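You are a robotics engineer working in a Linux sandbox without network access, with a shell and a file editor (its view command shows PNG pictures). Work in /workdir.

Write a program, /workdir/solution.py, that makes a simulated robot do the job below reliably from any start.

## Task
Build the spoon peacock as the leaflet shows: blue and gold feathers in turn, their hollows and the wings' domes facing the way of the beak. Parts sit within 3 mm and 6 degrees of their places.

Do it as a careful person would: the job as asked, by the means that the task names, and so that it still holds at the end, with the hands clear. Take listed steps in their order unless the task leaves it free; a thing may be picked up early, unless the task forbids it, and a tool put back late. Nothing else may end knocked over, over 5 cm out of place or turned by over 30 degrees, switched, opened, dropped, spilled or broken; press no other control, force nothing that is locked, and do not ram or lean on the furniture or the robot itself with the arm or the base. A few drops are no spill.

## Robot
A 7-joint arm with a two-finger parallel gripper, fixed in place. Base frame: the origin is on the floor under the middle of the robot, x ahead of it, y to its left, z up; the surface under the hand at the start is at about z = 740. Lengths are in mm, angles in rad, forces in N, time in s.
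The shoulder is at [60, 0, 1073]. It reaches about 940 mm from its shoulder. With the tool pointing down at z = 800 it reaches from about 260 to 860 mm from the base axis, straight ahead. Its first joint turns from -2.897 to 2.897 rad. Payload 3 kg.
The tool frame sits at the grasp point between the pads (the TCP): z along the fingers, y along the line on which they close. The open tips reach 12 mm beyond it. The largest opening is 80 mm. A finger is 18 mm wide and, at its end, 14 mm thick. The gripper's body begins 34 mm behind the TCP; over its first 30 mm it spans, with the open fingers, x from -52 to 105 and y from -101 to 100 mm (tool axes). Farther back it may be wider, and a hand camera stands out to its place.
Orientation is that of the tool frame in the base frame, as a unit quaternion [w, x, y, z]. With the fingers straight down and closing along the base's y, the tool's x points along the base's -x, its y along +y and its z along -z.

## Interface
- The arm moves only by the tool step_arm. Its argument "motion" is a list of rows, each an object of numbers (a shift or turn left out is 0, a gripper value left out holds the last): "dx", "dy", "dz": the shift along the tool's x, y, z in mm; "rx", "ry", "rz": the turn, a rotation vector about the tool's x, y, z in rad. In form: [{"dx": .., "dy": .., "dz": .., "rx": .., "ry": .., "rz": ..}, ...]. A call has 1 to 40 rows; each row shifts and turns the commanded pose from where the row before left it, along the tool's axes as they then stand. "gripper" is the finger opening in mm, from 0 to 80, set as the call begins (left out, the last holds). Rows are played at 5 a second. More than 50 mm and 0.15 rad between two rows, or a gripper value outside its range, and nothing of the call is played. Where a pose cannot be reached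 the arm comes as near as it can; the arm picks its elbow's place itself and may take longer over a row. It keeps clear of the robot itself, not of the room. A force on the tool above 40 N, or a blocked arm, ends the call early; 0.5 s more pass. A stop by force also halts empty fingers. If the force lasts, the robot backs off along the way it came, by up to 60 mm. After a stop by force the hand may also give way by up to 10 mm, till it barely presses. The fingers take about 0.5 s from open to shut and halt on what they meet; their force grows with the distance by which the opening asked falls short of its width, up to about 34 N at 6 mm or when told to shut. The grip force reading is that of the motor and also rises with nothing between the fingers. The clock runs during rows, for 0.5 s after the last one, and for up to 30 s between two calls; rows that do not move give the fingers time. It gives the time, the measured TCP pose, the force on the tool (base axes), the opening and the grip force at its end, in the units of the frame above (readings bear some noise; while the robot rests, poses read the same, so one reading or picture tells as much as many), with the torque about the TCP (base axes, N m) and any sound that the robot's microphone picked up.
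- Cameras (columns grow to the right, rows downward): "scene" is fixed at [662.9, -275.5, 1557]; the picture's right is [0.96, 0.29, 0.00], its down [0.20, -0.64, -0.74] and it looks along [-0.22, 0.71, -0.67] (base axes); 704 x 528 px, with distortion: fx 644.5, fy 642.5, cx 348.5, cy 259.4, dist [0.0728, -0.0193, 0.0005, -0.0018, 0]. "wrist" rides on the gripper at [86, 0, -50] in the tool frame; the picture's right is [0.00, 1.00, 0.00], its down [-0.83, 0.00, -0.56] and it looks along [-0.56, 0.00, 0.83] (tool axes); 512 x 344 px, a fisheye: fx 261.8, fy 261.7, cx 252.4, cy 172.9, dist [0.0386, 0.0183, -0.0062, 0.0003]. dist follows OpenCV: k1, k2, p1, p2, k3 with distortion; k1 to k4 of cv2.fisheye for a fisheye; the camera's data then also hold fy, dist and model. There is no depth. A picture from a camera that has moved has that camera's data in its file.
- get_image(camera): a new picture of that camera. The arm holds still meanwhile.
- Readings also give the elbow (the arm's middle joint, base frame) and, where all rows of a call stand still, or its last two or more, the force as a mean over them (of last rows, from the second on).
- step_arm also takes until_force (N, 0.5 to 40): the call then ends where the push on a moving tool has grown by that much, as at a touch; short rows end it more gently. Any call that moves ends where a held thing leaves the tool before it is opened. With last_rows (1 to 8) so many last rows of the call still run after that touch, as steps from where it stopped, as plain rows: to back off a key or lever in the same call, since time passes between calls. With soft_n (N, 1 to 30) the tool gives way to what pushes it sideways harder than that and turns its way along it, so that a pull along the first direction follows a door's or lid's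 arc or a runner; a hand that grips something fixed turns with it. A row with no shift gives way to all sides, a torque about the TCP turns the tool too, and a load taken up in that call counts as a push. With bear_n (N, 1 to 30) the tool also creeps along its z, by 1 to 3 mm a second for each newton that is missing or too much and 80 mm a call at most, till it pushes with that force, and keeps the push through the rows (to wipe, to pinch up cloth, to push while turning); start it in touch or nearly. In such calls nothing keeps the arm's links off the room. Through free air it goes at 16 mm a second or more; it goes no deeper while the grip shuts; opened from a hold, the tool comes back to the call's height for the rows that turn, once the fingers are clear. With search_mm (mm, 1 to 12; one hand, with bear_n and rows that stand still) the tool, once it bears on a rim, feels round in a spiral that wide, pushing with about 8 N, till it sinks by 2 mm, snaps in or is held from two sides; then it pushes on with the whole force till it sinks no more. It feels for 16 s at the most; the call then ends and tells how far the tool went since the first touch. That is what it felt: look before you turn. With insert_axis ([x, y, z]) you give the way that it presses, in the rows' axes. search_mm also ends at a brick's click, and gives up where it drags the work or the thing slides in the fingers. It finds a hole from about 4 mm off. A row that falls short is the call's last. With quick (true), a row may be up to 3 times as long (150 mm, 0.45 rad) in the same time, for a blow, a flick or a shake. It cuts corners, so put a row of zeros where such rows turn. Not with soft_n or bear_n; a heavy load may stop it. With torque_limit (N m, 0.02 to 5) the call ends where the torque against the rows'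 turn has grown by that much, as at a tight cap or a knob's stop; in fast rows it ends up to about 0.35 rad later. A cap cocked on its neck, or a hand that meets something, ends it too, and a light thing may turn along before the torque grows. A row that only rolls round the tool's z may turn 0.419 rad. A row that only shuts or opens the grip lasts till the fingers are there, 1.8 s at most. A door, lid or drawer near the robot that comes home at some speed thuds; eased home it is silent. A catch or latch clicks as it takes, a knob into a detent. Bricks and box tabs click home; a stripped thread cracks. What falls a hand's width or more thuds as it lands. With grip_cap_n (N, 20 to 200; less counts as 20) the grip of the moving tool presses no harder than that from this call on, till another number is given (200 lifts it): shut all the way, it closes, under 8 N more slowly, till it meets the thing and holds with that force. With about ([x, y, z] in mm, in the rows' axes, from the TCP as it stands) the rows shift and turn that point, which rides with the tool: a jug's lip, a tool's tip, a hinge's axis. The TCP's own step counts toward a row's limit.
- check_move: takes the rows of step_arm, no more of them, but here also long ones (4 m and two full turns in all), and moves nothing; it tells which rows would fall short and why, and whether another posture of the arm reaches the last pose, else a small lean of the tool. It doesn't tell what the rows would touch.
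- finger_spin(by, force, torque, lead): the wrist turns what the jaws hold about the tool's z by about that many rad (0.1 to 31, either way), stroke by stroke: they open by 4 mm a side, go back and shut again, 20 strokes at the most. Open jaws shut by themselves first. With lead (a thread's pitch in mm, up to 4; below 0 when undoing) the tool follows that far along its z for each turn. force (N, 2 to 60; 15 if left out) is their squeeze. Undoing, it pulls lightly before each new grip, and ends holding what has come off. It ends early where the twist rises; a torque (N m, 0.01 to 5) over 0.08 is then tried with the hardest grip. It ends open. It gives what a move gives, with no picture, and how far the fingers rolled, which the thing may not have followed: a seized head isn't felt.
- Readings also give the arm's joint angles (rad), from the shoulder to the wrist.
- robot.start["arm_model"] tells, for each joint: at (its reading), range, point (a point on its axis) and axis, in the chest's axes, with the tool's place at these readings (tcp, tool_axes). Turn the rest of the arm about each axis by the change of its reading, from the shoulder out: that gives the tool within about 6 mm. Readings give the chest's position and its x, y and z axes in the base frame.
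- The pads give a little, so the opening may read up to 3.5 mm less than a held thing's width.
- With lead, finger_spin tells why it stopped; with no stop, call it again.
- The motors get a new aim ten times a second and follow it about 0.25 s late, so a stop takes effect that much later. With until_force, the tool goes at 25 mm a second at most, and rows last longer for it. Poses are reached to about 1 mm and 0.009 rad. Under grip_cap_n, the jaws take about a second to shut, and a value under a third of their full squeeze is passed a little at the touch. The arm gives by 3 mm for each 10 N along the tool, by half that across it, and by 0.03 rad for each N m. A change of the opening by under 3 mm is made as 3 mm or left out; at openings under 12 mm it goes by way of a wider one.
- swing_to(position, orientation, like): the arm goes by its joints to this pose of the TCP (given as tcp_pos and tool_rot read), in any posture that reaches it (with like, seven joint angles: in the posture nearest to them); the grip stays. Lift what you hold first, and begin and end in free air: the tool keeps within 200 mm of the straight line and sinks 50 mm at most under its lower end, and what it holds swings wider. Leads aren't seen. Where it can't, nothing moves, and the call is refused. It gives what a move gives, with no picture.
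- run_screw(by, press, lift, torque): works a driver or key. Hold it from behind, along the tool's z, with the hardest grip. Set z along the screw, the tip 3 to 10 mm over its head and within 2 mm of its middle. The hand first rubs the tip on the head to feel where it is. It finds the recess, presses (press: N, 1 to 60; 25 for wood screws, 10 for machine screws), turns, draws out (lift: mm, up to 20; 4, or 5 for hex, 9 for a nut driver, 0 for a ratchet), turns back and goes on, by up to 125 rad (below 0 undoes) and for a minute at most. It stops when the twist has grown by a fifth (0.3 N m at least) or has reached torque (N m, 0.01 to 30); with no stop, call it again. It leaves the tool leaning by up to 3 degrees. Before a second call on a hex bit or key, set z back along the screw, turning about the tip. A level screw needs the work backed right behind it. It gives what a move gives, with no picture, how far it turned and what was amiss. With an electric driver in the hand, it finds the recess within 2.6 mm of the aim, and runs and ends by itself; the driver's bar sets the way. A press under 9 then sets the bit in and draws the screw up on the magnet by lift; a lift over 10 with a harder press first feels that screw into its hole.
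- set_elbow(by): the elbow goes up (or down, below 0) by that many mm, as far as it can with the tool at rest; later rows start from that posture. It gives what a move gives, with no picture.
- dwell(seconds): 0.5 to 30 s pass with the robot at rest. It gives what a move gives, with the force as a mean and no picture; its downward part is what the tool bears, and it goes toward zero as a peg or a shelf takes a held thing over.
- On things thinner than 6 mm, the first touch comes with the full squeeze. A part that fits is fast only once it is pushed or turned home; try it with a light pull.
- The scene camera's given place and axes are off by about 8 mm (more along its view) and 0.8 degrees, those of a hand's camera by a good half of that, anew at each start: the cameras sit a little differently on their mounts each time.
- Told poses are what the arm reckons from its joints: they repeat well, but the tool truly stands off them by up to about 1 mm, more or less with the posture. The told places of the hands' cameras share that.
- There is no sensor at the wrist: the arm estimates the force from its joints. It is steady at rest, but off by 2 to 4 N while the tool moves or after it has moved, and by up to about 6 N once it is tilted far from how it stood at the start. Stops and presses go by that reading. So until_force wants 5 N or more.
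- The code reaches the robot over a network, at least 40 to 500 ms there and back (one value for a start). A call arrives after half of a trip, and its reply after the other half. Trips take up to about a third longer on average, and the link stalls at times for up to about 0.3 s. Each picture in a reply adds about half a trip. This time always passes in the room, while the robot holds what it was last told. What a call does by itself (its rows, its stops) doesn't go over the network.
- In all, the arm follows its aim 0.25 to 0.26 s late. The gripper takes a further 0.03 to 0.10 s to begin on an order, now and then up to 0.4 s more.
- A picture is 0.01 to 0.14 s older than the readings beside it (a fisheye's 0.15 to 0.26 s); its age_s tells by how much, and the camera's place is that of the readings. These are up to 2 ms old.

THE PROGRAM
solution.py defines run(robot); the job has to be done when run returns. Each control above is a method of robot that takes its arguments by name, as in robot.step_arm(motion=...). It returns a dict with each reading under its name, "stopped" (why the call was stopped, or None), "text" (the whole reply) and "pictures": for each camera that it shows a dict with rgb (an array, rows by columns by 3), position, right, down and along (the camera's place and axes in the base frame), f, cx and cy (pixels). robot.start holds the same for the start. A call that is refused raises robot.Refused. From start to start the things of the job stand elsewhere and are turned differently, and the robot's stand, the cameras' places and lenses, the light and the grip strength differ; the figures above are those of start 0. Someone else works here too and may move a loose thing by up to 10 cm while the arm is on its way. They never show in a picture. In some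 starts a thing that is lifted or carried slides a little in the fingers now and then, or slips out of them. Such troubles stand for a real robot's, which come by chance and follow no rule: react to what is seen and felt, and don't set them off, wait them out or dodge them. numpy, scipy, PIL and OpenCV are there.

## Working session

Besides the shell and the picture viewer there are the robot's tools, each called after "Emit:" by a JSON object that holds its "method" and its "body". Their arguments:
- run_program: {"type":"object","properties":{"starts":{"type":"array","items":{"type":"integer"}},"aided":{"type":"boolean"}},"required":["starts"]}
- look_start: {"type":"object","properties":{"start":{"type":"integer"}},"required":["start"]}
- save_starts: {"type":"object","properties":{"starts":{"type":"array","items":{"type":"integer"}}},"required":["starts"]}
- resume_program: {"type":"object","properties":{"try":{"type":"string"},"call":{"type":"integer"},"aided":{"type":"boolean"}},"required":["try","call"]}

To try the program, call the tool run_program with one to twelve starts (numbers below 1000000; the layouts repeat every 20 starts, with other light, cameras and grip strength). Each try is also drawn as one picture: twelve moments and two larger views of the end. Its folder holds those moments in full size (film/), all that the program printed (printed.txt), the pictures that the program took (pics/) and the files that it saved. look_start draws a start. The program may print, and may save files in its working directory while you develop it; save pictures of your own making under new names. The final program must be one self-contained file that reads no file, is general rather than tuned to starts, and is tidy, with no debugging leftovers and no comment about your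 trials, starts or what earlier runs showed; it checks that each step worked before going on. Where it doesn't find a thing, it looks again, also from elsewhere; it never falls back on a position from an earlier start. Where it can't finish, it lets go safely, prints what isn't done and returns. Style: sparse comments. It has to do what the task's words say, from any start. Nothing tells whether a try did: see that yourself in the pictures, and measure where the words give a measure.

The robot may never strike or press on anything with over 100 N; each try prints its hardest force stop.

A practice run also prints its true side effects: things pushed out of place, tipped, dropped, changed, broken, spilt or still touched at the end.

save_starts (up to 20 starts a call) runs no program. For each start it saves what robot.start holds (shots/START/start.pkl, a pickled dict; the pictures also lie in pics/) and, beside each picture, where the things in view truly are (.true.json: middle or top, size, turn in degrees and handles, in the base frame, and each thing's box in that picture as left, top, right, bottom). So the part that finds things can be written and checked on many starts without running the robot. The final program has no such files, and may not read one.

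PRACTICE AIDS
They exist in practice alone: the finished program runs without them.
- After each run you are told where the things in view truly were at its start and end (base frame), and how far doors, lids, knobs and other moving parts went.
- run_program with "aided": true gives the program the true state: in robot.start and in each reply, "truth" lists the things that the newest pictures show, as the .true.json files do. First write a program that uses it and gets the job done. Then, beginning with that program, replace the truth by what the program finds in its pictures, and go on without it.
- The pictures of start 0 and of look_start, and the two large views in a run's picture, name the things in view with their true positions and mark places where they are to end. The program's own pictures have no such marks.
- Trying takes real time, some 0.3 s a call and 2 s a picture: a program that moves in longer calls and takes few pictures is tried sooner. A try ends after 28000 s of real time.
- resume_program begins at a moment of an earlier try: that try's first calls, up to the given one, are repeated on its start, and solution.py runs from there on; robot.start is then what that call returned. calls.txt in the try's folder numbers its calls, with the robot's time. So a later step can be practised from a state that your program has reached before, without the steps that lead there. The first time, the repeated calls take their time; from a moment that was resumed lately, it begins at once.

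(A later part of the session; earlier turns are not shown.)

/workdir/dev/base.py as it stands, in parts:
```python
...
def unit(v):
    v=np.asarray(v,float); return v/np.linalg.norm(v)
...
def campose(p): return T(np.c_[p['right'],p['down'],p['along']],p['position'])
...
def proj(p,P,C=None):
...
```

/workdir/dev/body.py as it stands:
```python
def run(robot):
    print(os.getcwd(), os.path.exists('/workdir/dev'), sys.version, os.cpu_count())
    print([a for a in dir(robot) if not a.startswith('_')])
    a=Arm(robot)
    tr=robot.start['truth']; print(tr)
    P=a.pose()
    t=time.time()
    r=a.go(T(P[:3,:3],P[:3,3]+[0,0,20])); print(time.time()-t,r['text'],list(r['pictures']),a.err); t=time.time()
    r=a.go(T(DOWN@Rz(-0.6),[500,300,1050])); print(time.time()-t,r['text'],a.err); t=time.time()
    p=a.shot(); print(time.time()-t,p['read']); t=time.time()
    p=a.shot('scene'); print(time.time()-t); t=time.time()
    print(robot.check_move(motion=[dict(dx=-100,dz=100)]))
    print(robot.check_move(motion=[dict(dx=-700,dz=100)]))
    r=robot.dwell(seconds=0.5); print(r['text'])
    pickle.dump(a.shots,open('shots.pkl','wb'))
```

Emit:
{"method": "run_program", "body": {"starts": [11]}}

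```text
start 11: the program ran to its end; ended at 338 s after 268 calls; force stops 0; side effects: none; picture: runs/006_start11/film.png
truly, at the start (base frame, mm): peacock plinth middle [484.0, 347.0, 780.0], turned -139.0 degrees; tail fan middle [635.0, 140.0, 803.0], turned -45.0 degrees; blue feather middle [337.0, 624.0, 812.0], turned -67.0 degrees; gold feather middle [273.0, 570.0, 812.0], turned -67.0 degrees; blue feather middle [356.0, 578.0, 812.0], turned -67.0 degrees; gold feather middle [293.0, 524.0, 812.0], turned -67.0 degrees; blue feather middle [376.0, 532.0, 812.0], turned -67.0 degrees; gold feather middle [312.0, 478.0, 812.0], turned -67.0 degrees; blue feather middle [396.0, 486.0, 812.0], turned -67.0 degrees; leg tube middle [571.0, 112.0, 777.0], turned -45.0 degrees; leg tube middle [606.0, 76.0, 777.0], turned -45.0 degrees; peacock body middle [543.0, 204.0, 795.0], turned -45.0 degrees; wing middle [447.0, 123.0, 785.0], turned -45.0 degrees; wing middle [486.0, 84.0, 785.0], turned -45.0 degrees; peacock neck middle [682.0, 23.0, 747.0], turned 177.0 degrees; crest middle [524.0, 51.0, 769.0], turned -45.0 degrees
truly, at the end (base frame, mm): peacock plinth middle [484.0, 347.0, 780.0], turned -139.0 degrees; tail fan middle [626.0, 160.0, 803.0], turned -37.0 degrees; blue feather middle [337.0, 624.0, 812.0], turned -67.0 degrees; gold feather middle [273.0, 570.0, 812.0], turned -67.0 degrees; blue feather middle [356.0, 578.0, 812.0], turned -67.0 degrees; gold feather middle [293.0, 524.0, 812.0], turned -67.0 degrees; blue feather middle [376.0, 532.0, 812.0], turned -67.0 degrees; gold feather middle [312.0, 478.0, 812.0], turned -67.0 degrees; blue feather middle [396.0, 486.0, 812.0], turned -67.0 degrees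; leg tube middle [566.0, 125.0, 777.0], turned -40.0 degrees; leg tube middle [604.0, 93.0, 777.0], turned -40.0 degrees; peacock body middle [528.0, 215.0, 795.0], turned -40.0 degrees; wing middle [440.0, 125.0, 785.0], turned -40.0 degrees; wing middle [483.0, 90.0, 785.0], turned -40.0 degrees; peacock neck middle [682.0, 23.0, 747.0], turned 177.0 degrees; crest middle [525.0, 62.0, 769.0], turned -40.0 degrees
!! feather 160 56 (array([-2.174, -2.996, -0.236]), array([-0.003, -0.   ,  0.005])) None [-0.791, -0.85, 1.773, 2.178, 1.014, 1.049, 0.745]
!! feather 203 56 (array([-2.421, -2.045, -0.436]), array([-0.006,  0.   ,  0.011])) None [-0.848, -0.749, 1.855, 2.154, 0.904, 0.979, 0.065]
!! feather 248 56 (array([-2.433, -2.209, -0.536]), array([0.   , 0.002, 0.007])) None [-0.904, -0.621, 1.953, 2.162, 0.771, 0.888, -0.621]
!! feather 293 56 (array([-2.755, -2.821,  0.064]), array([-0.003, -0.   ,  0.009])) None [-0.96, -0.494, 2.051, 2.199, 0.616, 0.806, -1.297]
!! feather 248 88 (array([-3.809, -2.837,  0.294]), array([-0.006,  0.001,  0.006])) None [-1.279, -0.944, 2.114, 1.524, 0.579, 1.669, -0.48]
!! feather 203 88 (array([-2.863, -2.372,  0.294]), array([-0.002, -0.001,  0.004])) None [-1.361, -0.909, 2.047, 1.646, 0.899, 1.712, 0.045]
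!! feather 203 35 (array([-2.752, -2.821,  0.505]), array([ 0.001, -0.   ,  0.008])) None [-0.607, -0.468, 1.819, 2.55, 0.08, 0.093, 0.84]
```

```bash
cd /workdir; cat > dev/sheet.py <<'E'
import sys; sys.path.insert(0,'/workdir/dev')
from base import *
def sheet(ims,cols,path):
    ims=list(ims)
    while len(ims)%cols: ims.append(np.zeros_like(ims[0]))
    cv2.imwrite(path,np.vstack([np.hstack(ims[k:k+cols]) for k in range(0,len(ims),cols)]))
def label(im,t):
    im=np.ascontiguousarray(im); cv2.putText(im,str(t),(3,14),0,0.45,(0,255,255),1,cv2.LINE_AA); return im
def zoom(p,target,half,n=400,C=None,gain=1.0):
    """upright pinhole crop round a 3D point"""
    C=campose(p) if C is None else C
    z=np.array(target,float)-C[:3,3]; d=np.linalg.norm(z); z/=d
    x=-C[:3,0]; x=unit(x-z*(x@z)); y=np.cross(z,x)
    g=np.linspace(-half,half,n); u,v=np.meshgrid(g,g)
    P=np.array(target)+u[...,None]*x+v[...,None]*y
    m=proj(p,P,C).astype(np.float32)
    im=cv2.remap(p['rgb'][...,::-1],m[...,0],m[...,1],cv2.INTER_CUBIC)
    return np.clip(im*gain,0,255).astype(np.uint8)
E
cat > /tmp/t.py <<'E'
import sys; sys.path.insert(0,'/workdir/dev')
from sheet import *
S=pickle.load(open('/workdir/runs/006_start11/shots.pkl','rb'))
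for i,p in enumerate(S[:40]): print(i,p['tag'],p['read']['tcp_pos'],p['read']['force'],p['read']['joint angles'])
sheet([label(p['rgb'][::-1,::-1,::-1].copy(),f"{i} {p['tag']}") for i,p in list(enumerate(S))[:12]],3,'v/a.png')
sheet([label(p['rgb'][::-1,::-1,::-1].copy(),f"{i} {p['tag']}") for i,p in list(enumerate(S))[12:24]],3,'v/b.png')
E
python3 /tmp/t.py
```

```text
0 body 135 56 135 [550.7, 196.5, 866.1] [-0.3, -0.3, 0.5] [0.278, 0.281, 0.101, 2.299, -0.056, 0.565, 1.208]
1 body 180 56 135 [553.4, 204.1, 866.6] [0.3, -0.4, -0.5] [0.166, 0.298, 0.22, 2.274, -0.115, 0.585, 0.469]
2 body 225 56 135 [550.3, 210.9, 866.5] [1.4, 0.5, -0.3] [0.058, 0.309, 0.34, 2.278, -0.19, 0.585, -0.251]
3 body 270 56 135 [543.1, 214.0, 866.6] [0.7, 0.4, -0.1] [-0.061, 0.312, 0.463, 2.293, -0.265, 0.583, -0.97]
4 body 315 56 135 [535.9, 210.6, 866.5] [0.6, 1.3, 0.2] [-0.201, 0.318, 0.595, 2.32, -0.332, 0.583, -1.705]
5 body 315 80 145 [520.5, 226.4, 867.2] [0.0, 0.5, -0.6] [0.122, 0.264, 0.389, 2.353, -0.941, 0.637, -1.059]
6 body 270 88 150 [543.0, 244.7, 867.1] [1.0, 0.6, 0.1] [0.279, 0.48, 0.346, 1.977, -0.663, 1.169, -0.541]
7 body 225 88 150 [572.0, 232.4, 866.4] [0.8, 1.9, 0.3] [0.255, 0.639, 0.269, 1.676, -0.307, 1.412, -0.131]
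8 body 225 72 140 [561.0, 221.2, 866.3] [0.4, 0.6, 0.4] [0.155, 0.442, 0.3, 2.007, -0.264, 0.993, -0.161]
9 body 225 40 130 [543.2, 203.1, 884.3] [-0.6, 0.2, -0.3] [-0.469, 0.309, 0.862, 2.571, 0.283, -0.08, -0.752]
10 body 190 40 130 [543.2, 203.6, 884.4] [-1.0, 0.3, 0.5] [1.038, 0.276, -0.468, 2.538, 0.721, -0.117, -0.298]
11 body 260 40 130 [543.7, 203.3, 884.4] [-0.5, 0.1, -0.5] [-0.866, 0.513, 1.136, 2.466, -0.031, 0.258, -1.197]
12 fan 135 56 125 [647.0, 129.5, 873.7] [0.0, 0.6, 0.4] [-0.253, 0.482, 0.483, 2.018, -0.33, 0.717, 1.216]
13 fan 180 56 125 [651.9, 139.9, 873.7] [0.5, -0.1, 0.0] [-0.363, 0.546, 0.625, 1.977, -0.457, 0.766, 0.527]
14 fan 225 56 125 [647.1, 150.5, 873.1] [-0.3, 0.0, -0.6] [-0.476, 0.604, 0.768, 1.974, -0.581, 0.806, -0.161]
15 fan 270 56 125 [635.2, 155.6, 872.9] [1.1, 0.6, 0.1] [-0.593, 0.654, 0.908, 2.005, -0.714, 0.838, -0.848]
16 fan 315 56 125 [624.0, 150.7, 873.8] [1.2, 0.3, 0.1] [-0.71, 0.705, 1.025, 2.042, -0.822, 0.871, -1.573]
17 fan 315 80 135 [610.8, 164.3, 872.7] [0.6, 0.9, 0.2] [-0.492, 0.529, 0.873, 2.155, -1.211, 0.826, -1.133]
18 fan 270 88 140 [634.8, 180.8, 871.7] [0.9, 0.5, 0.5] [-0.178, 0.716, 0.737, 1.763, -0.979, 1.353, -0.579]
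19 fan 225 88 140 [664.7, 169.1, 872.0] [1.0, 0.6, 0.7] [-0.096, 0.915, 0.644, 1.332, -0.654, 1.632, -0.14]
20 fan 225 72 130 [655.4, 159.7, 871.4] [1.2, 0.8, -0.8] [-0.311, 0.74, 0.731, 1.691, -0.632, 1.229, -0.12]
21 fan 225 40 130 [635.5, 140.0, 899.5] [-0.4, -0.1, -0.8] [-0.822, 0.569, 0.942, 2.295, -0.646, 0.166, -0.211]
22 fan 190 40 130 [635.6, 139.7, 899.9] [-0.7, 0.1, -0.5] [0.021, 0.318, 0.119, 2.323, -0.728, 0.021, 0.674]
23 fan 260 40 130 [635.3, 139.0, 899.4] [-1.1, 0.9, -0.4] [-1.044, 0.911, 1.213, 2.145, -0.648, 0.602, -0.902]
24 tubes 135 56 165 [584.3, 98.7, 871.4] [0.3, 0.0, 0.9] [-0.672, 0.424, 0.84, 2.257, -0.52, 0.661, 1.326]
25 tubes 180 56 165 [582.0, 93.5, 872.1] [0.8, 0.7, 0.0] [-0.81, 0.489, 0.97, 2.255, -0.644, 0.707, 0.614]
26 tubes 225 56 165 [583.8, 89.1, 872.0] [-0.7, 0.6, 0.4] [-0.922, 0.59, 1.082, 2.234, -0.778, 0.778, -0.091]
27 tubes 270 56 165 [588.7, 87.3, 871.5] [0.1, 0.0, 0.1] [-1.004, 0.719, 1.18, 2.204, -0.929, 0.871, -0.798]
28 tubes 315 56 165 [593.6, 88.9, 871.8] [0.2, 1.1, -0.2] [-1.042, 0.836, 1.248, 2.175, -1.04, 0.962, -1.527]
29 tubes 315 80 170 [568.5, 112.8, 871.8] [1.6, 0.4, -1.0] [-0.902, 0.59, 1.19, 2.335, -1.396, 0.894, -1.072]
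30 tubes 270 88 175 [587.8, 133.5, 871.3] [1.2, 0.4, 0.1] [-0.511, 0.695, 1.005, 2.011, -1.112, 1.358, -0.49]
31 tubes 225 88 175 [616.7, 122.4, 871.7] [1.4, 0.8, 0.8] [-0.398, 0.845, 0.881, 1.648, -0.777, 1.581, -0.047]
32 tubes 225 72 165 [600.7, 107.1, 869.6] [0.4, 1.3, 0.4] [-0.684, 0.716, 1.014, 1.974, -0.799, 1.187, -0.033]
33 tubes 225 40 140 [582.6, 87.8, 871.2] [0.0, 0.9, -0.5] [-1.122, 0.677, 1.045, 2.416, -1.117, 0.168, 0.031]
34 tubes 190 40 140 [581.1, 92.0, 871.6] [-0.5, -0.3, -1.1] [-0.543, 0.354, 0.529, 2.36, -1.613, 0.054, 1.342]
35 tubes 260 40 140 [586.7, 86.0, 871.6] [-2.8, 0.7, -0.2] [-1.292, 1.059, 1.278, 2.292, -0.918, 0.651, -0.831]
36 wing 135 56 125 [478.7, 91.2, 853.6] [0.1, 0.5, 1.4] [-1.794, -0.215, 2.082, 2.62, 0.442, 0.456, 0.679]
37 wing 180 56 125 [483.2, 102.2, 853.9] [0.7, -0.4, 0.2] [-1.944, -0.187, 2.239, 2.602, 0.339, 0.45, -0.016]
38 wing 225 56 125 [478.8, 113.1, 853.8] [1.0, 0.6, 0.5] [-2.051, -0.154, 2.36, 2.613, 0.25, 0.433, -0.702]
39 wing 270 56 125 [467.8, 118.1, 854.0] [0.3, 0.8, -0.5] [-2.075, -0.117, 2.395, 2.648, 0.187, 0.414, -1.424]
```

View /workdir/v/a.png

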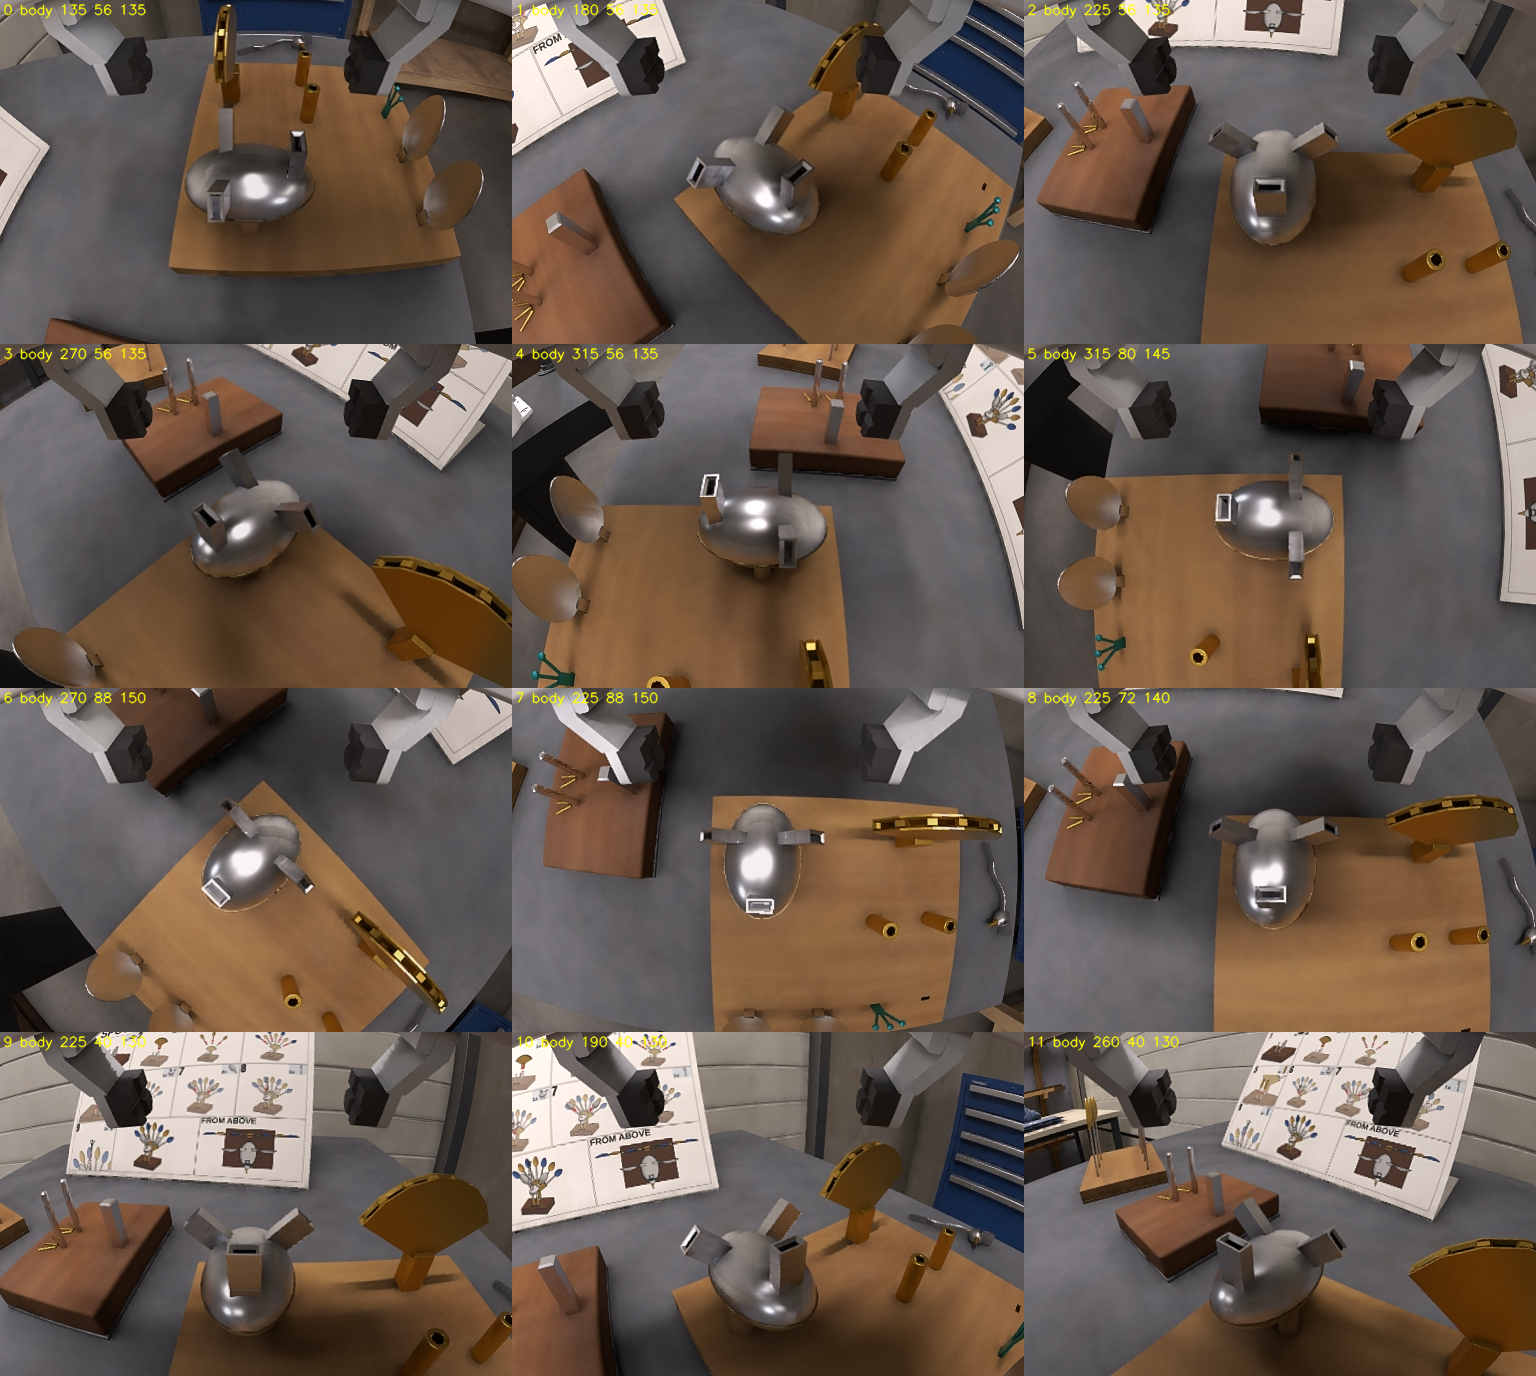

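View /workdir/v/b.png

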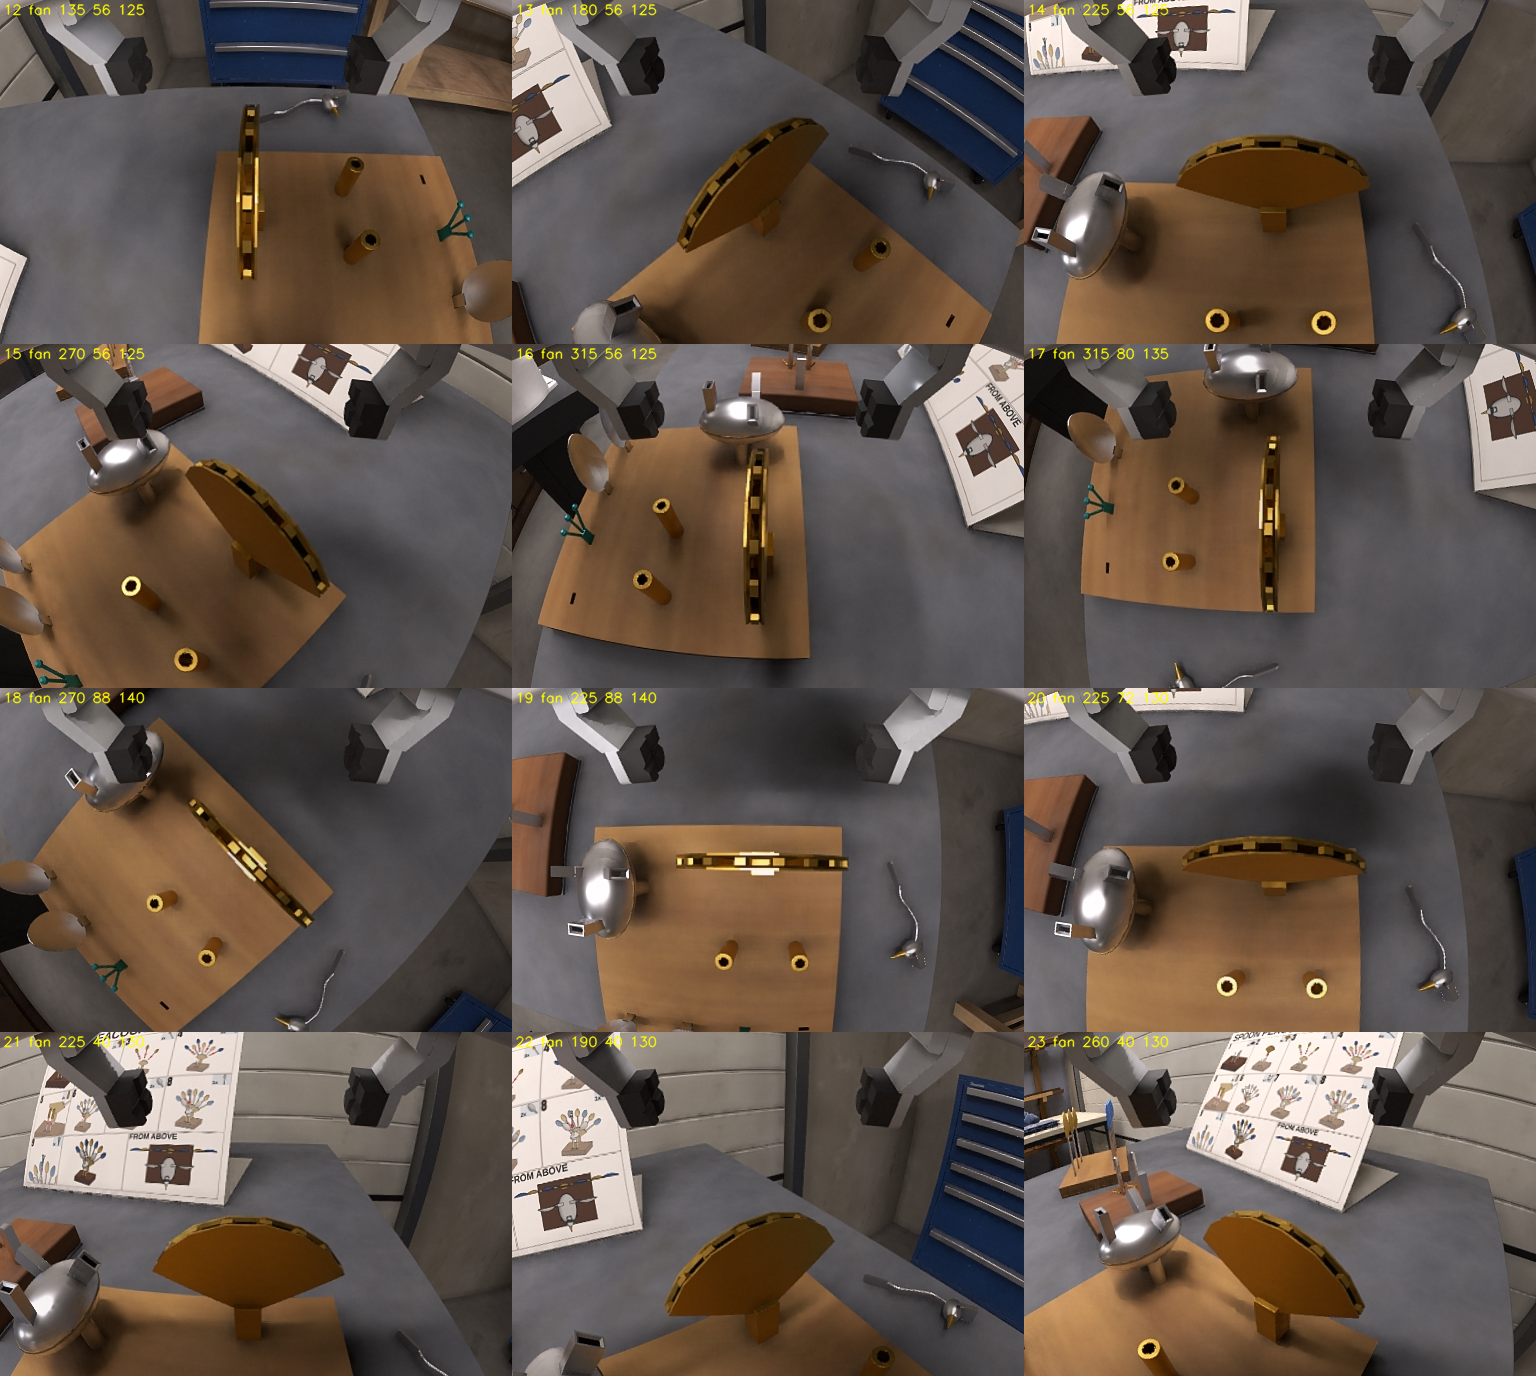

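```bash
cd /workdir; cat > /tmp/t.py <<'E'
import sys; sys.path.insert(0,'/workdir/dev')
from sheet import *
S=pickle.load(open('/workdir/runs/006_start11/shots.pkl','rb'))
for i,p in list(enumerate(S))[40:62]: print(i,p['tag'],p['read']['tcp_pos'],p['read']['force'],p['read']['joint angles'])
L=[label(p['rgb'][::-1,::-1,::-1].copy(),f"{i} {p['tag']}") for i,p in enumerate(S)]
sheet([L[i] for i in (26,33,36,37,38,40,43,45,48,50,52,57)],3,'v/a.png')
sheet([L[i] for i in (60,62,64,67,69,73,75,77,78,80,82,83)],3,'v/b.png')
E
python3 /tmp/t.py
```

```text
40 wing 315 56 125 [455.9, 113.3, 853.8] [0.9, 0.8, -0.2] [-2.089, -0.079, 2.396, 2.693, 0.131, 0.391, -2.176]
41 wing 315 80 135 [443.5, 126.5, 852.2] [0.9, 0.7, -0.7] [-1.918, -0.072, 2.253, 2.714, -1.045, 0.377, -1.033]
42 wing 270 88 140 [467.2, 143.6, 851.7] [1.3, -0.2, -0.2] [-1.876, -0.298, 2.379, 2.442, -0.396, 0.801, -0.747]
43 wing 225 88 140 [496.6, 131.4, 851.3] [0.9, 1.0, 0.1] [-2.035, -0.496, 2.396, 2.161, 0.098, 1.127, -0.52]
44 wing 225 72 130 [487.4, 121.5, 852.3] [1.2, 0.9, 0.8] [-2.028, -0.298, 2.365, 2.405, 0.117, 0.78, -0.55]
45 wing 225 40 130 [467.0, 101.7, 879.7] [-1.1, -1.0, -1.0] [-2.124, 0.002, 2.478, 2.697, 1.585, 0.195, -1.977]
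46 wing 190 40 130 [467.5, 102.1, 880.2] [-0.7, -0.2, -0.2] [-1.847, -0.154, 2.32, 2.543, 2.285, -0.049, -1.969]
47 wing 260 40 130 [467.1, 101.4, 879.6] [-1.4, 0.1, -0.2] [-1.939, 0.002, 2.124, 2.67, 1.028, 0.531, -2.138]
48 crest 135 56 155 [535.5, 40.6, 853.4] [-0.6, 0.3, 0.4] [-2.276, -0.278, 2.409, 2.463, 0.393, 0.504, 0.581]
49 crest 180 56 155 [534.8, 39.1, 853.2] [1.2, 0.8, 0.3] [-2.295, -0.272, 2.423, 2.464, 0.377, 0.504, -0.192]
50 crest 225 56 155 [535.0, 38.4, 853.3] [0.4, -0.3, -0.4] [-2.311, -0.269, 2.436, 2.464, 0.363, 0.504, -0.97]
51 crest 270 56 155 [535.7, 38.0, 853.4] [-0.5, 0.3, 0.9] [-2.304, -0.272, 2.429, 2.463, 0.365, 0.506, -1.759]
52 crest 315 56 155 [536.6, 38.7, 853.7] [0.1, 1.0, -0.2] [-2.276, -0.279, 2.405, 2.461, 0.398, 0.506, -2.569]
53 crest 315 80 160 [514.2, 61.0, 851.7] [0.6, 0.1, 0.1] [-1.696, -0.438, 2.011, 2.674, 0.113, 0.096, -2.087]
54 crest 270 88 165 [535.0, 80.1, 851.6] [0.8, 0.6, 0.1] [-1.599, -0.796, 1.969, 2.339, 0.321, 0.726, -1.429]
55 crest 225 88 165 [564.4, 68.0, 851.3] [0.9, 1.8, 0.9] [-1.897, -0.935, 2.023, 1.965, 0.499, 1.262, -0.951]
56 crest 225 72 155 [549.6, 53.9, 850.6] [0.7, 2.1, 0.3] [-1.822, -0.763, 1.979, 2.22, 0.665, 0.958, -1.091]
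57 crest 225 40 130 [535.8, 39.7, 853.8] [-1.3, -0.1, -0.8] [-2.065, -0.33, 2.185, 2.505, 1.581, 0.529, -2.051]
58 crest 190 40 130 [535.6, 38.9, 854.0] [-1.0, -0.7, -0.9] [-1.993, -0.382, 2.262, 2.475, 1.934, 0.218, -1.691]
59 crest 260 40 130 [535.6, 38.7, 854.4] [-0.8, -0.7, -0.9] [-2.182, -0.38, 2.171, 2.414, 1.216, 0.857, -2.37]
60 plinth 135 56 130 [492.5, 337.0, 847.5] [-0.3, 0.5, 0.4] [-1.733, -0.492, 2.417, 2.203, 0.557, 0.634, 1.061]
61 plinth 180 56 130 [495.9, 346.2, 847.4] [0.5, 0.9, 1.1] [-1.824, -0.478, 2.51, 2.173, 0.489, 0.634, 0.326]
```

View /workdir/v/a.png

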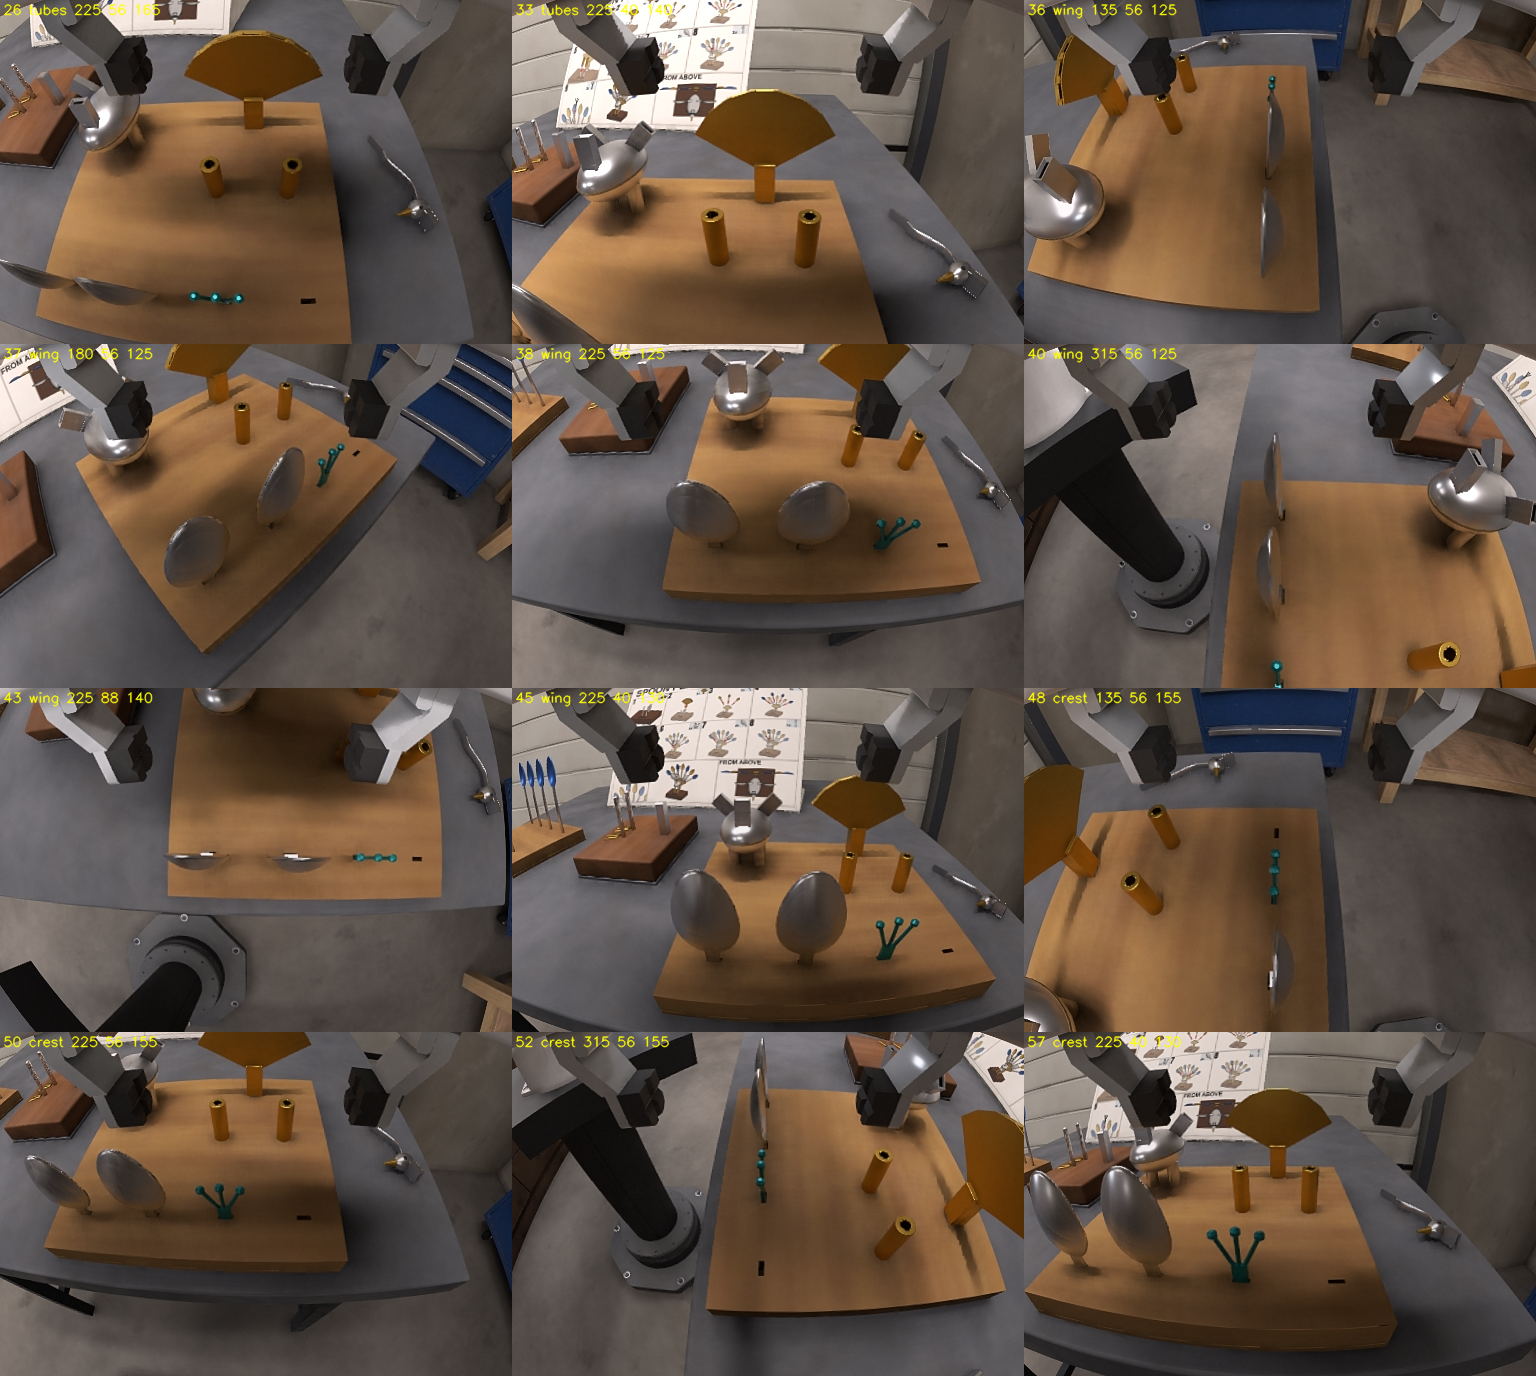

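View /workdir/v/b.png

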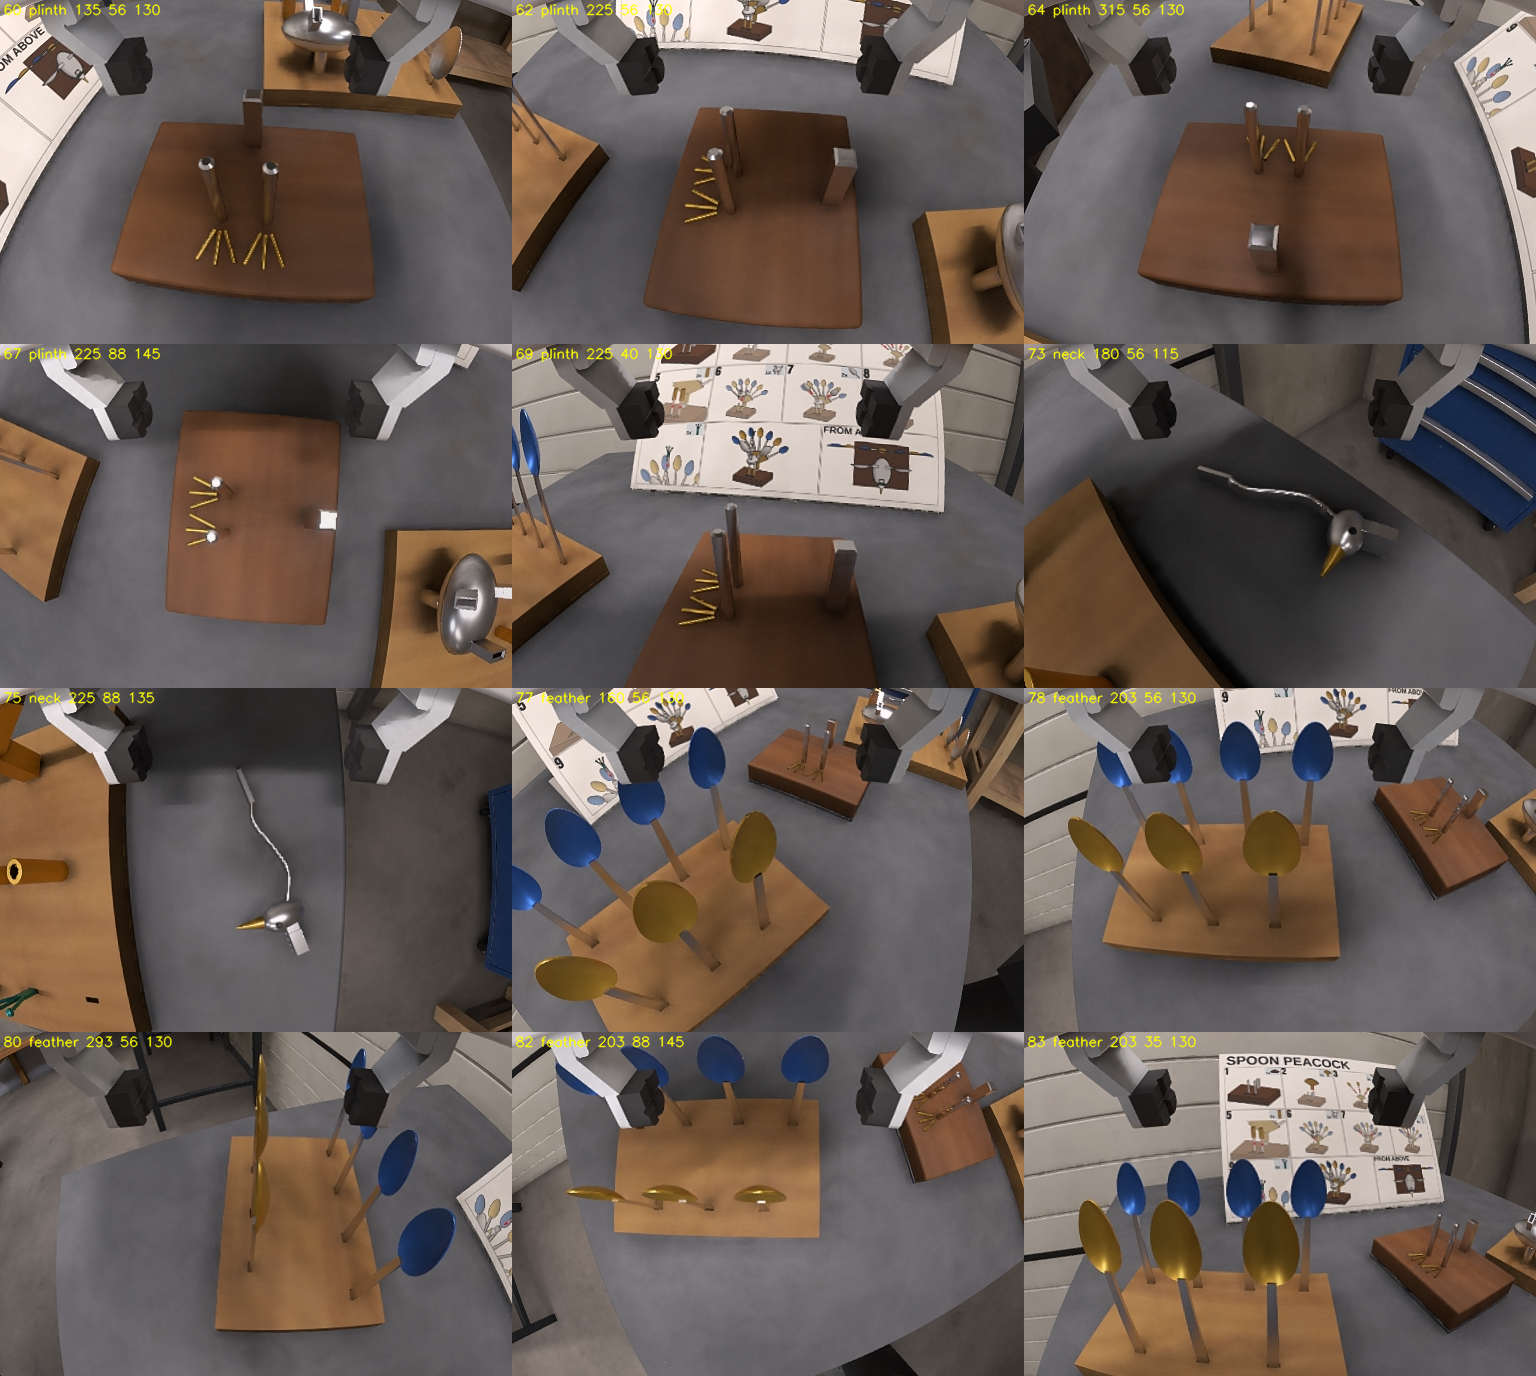

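```bash
cd /workdir; cat > /tmp/t.py <<'E'
import sys; sys.path.insert(0,'/workdir/dev')
from sheet import *
import json
np.set_printoptions(precision=2,suppress=True,linewidth=200)
from scipy.optimize import least_squares
D=[]
for i in range(20):
    Tt={}
    for c in ('scene','wrist'):
        for x in json.load(open(f'/workdir/shots/{i}/pics/000_{c}.true.json'))['things']: Tt[(x['name'],tuple(x['centre']))]=x
    D.append(list(Tt.values()))
for names,ref in ((('peacock body','tail fan','leg tube','wing','crest'),'tail fan'),(('gold feather','blue feather'),'gold feather')):
    L=[]
    for d in D:
        yaw=np.radians([x for x in d if x['name']==ref][0]['yaw'])
        pts=[]
        for n in names:
            q=np.array([x['centre'][:2] for x in d if x['name']==n])@Rz(yaw)[:2,:2]
            pts+=list(q[np.argsort(q[:,0])])
        pts=np.array(pts); L.append(pts-pts.mean(0))
    L=np.array(L); m=L.mean(0)
    print(names); print(m-m[1 if ref=='tail fan' else 1], L.std(0).max())
S=pickle.load(open('/workdir/runs/006_start11/shots.pkl','rb'))
ims=[]
for i in (67,72,73,74,75,76):
    p=S[i]; im=p['rgb'][...,::-1].copy()
    for q in ([571,112,794],[606,76,794],[543,204,815]):
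        u=proj(p,np.array(q)); cv2.circle(im,tuple(int(v) for v in u),3,(0,0,255),1)
    ims.append(label(im[::-1,::-1],f"{i} {p['tag']} {p['read']['force']}"))
sheet(ims,3,'v/a.png')
E
python3 /tmp/t.py
```

```text
('peacock body', 'tail fan', 'leg tube', 'wing', 'crest')
[[-109.82  -20.18]
 [   0.      0.  ]
 [ -24.82  -65.05]
 [  25.24  -65.  ]
 [-119.67 -145.46]
 [ -64.57 -145.5 ]
 [ -14.6  -140.8 ]] 0.487046563904608
('gold feather', 'blue feather')
[[-50.05  -0.1 ]
 [  0.     0.  ]
 [ 50.02  -0.04]
 [-75.01  79.84]
 [-25.01  79.85]
 [ 24.88  79.93]
 [ 75.02  79.98]] 0.4388903159366167
```

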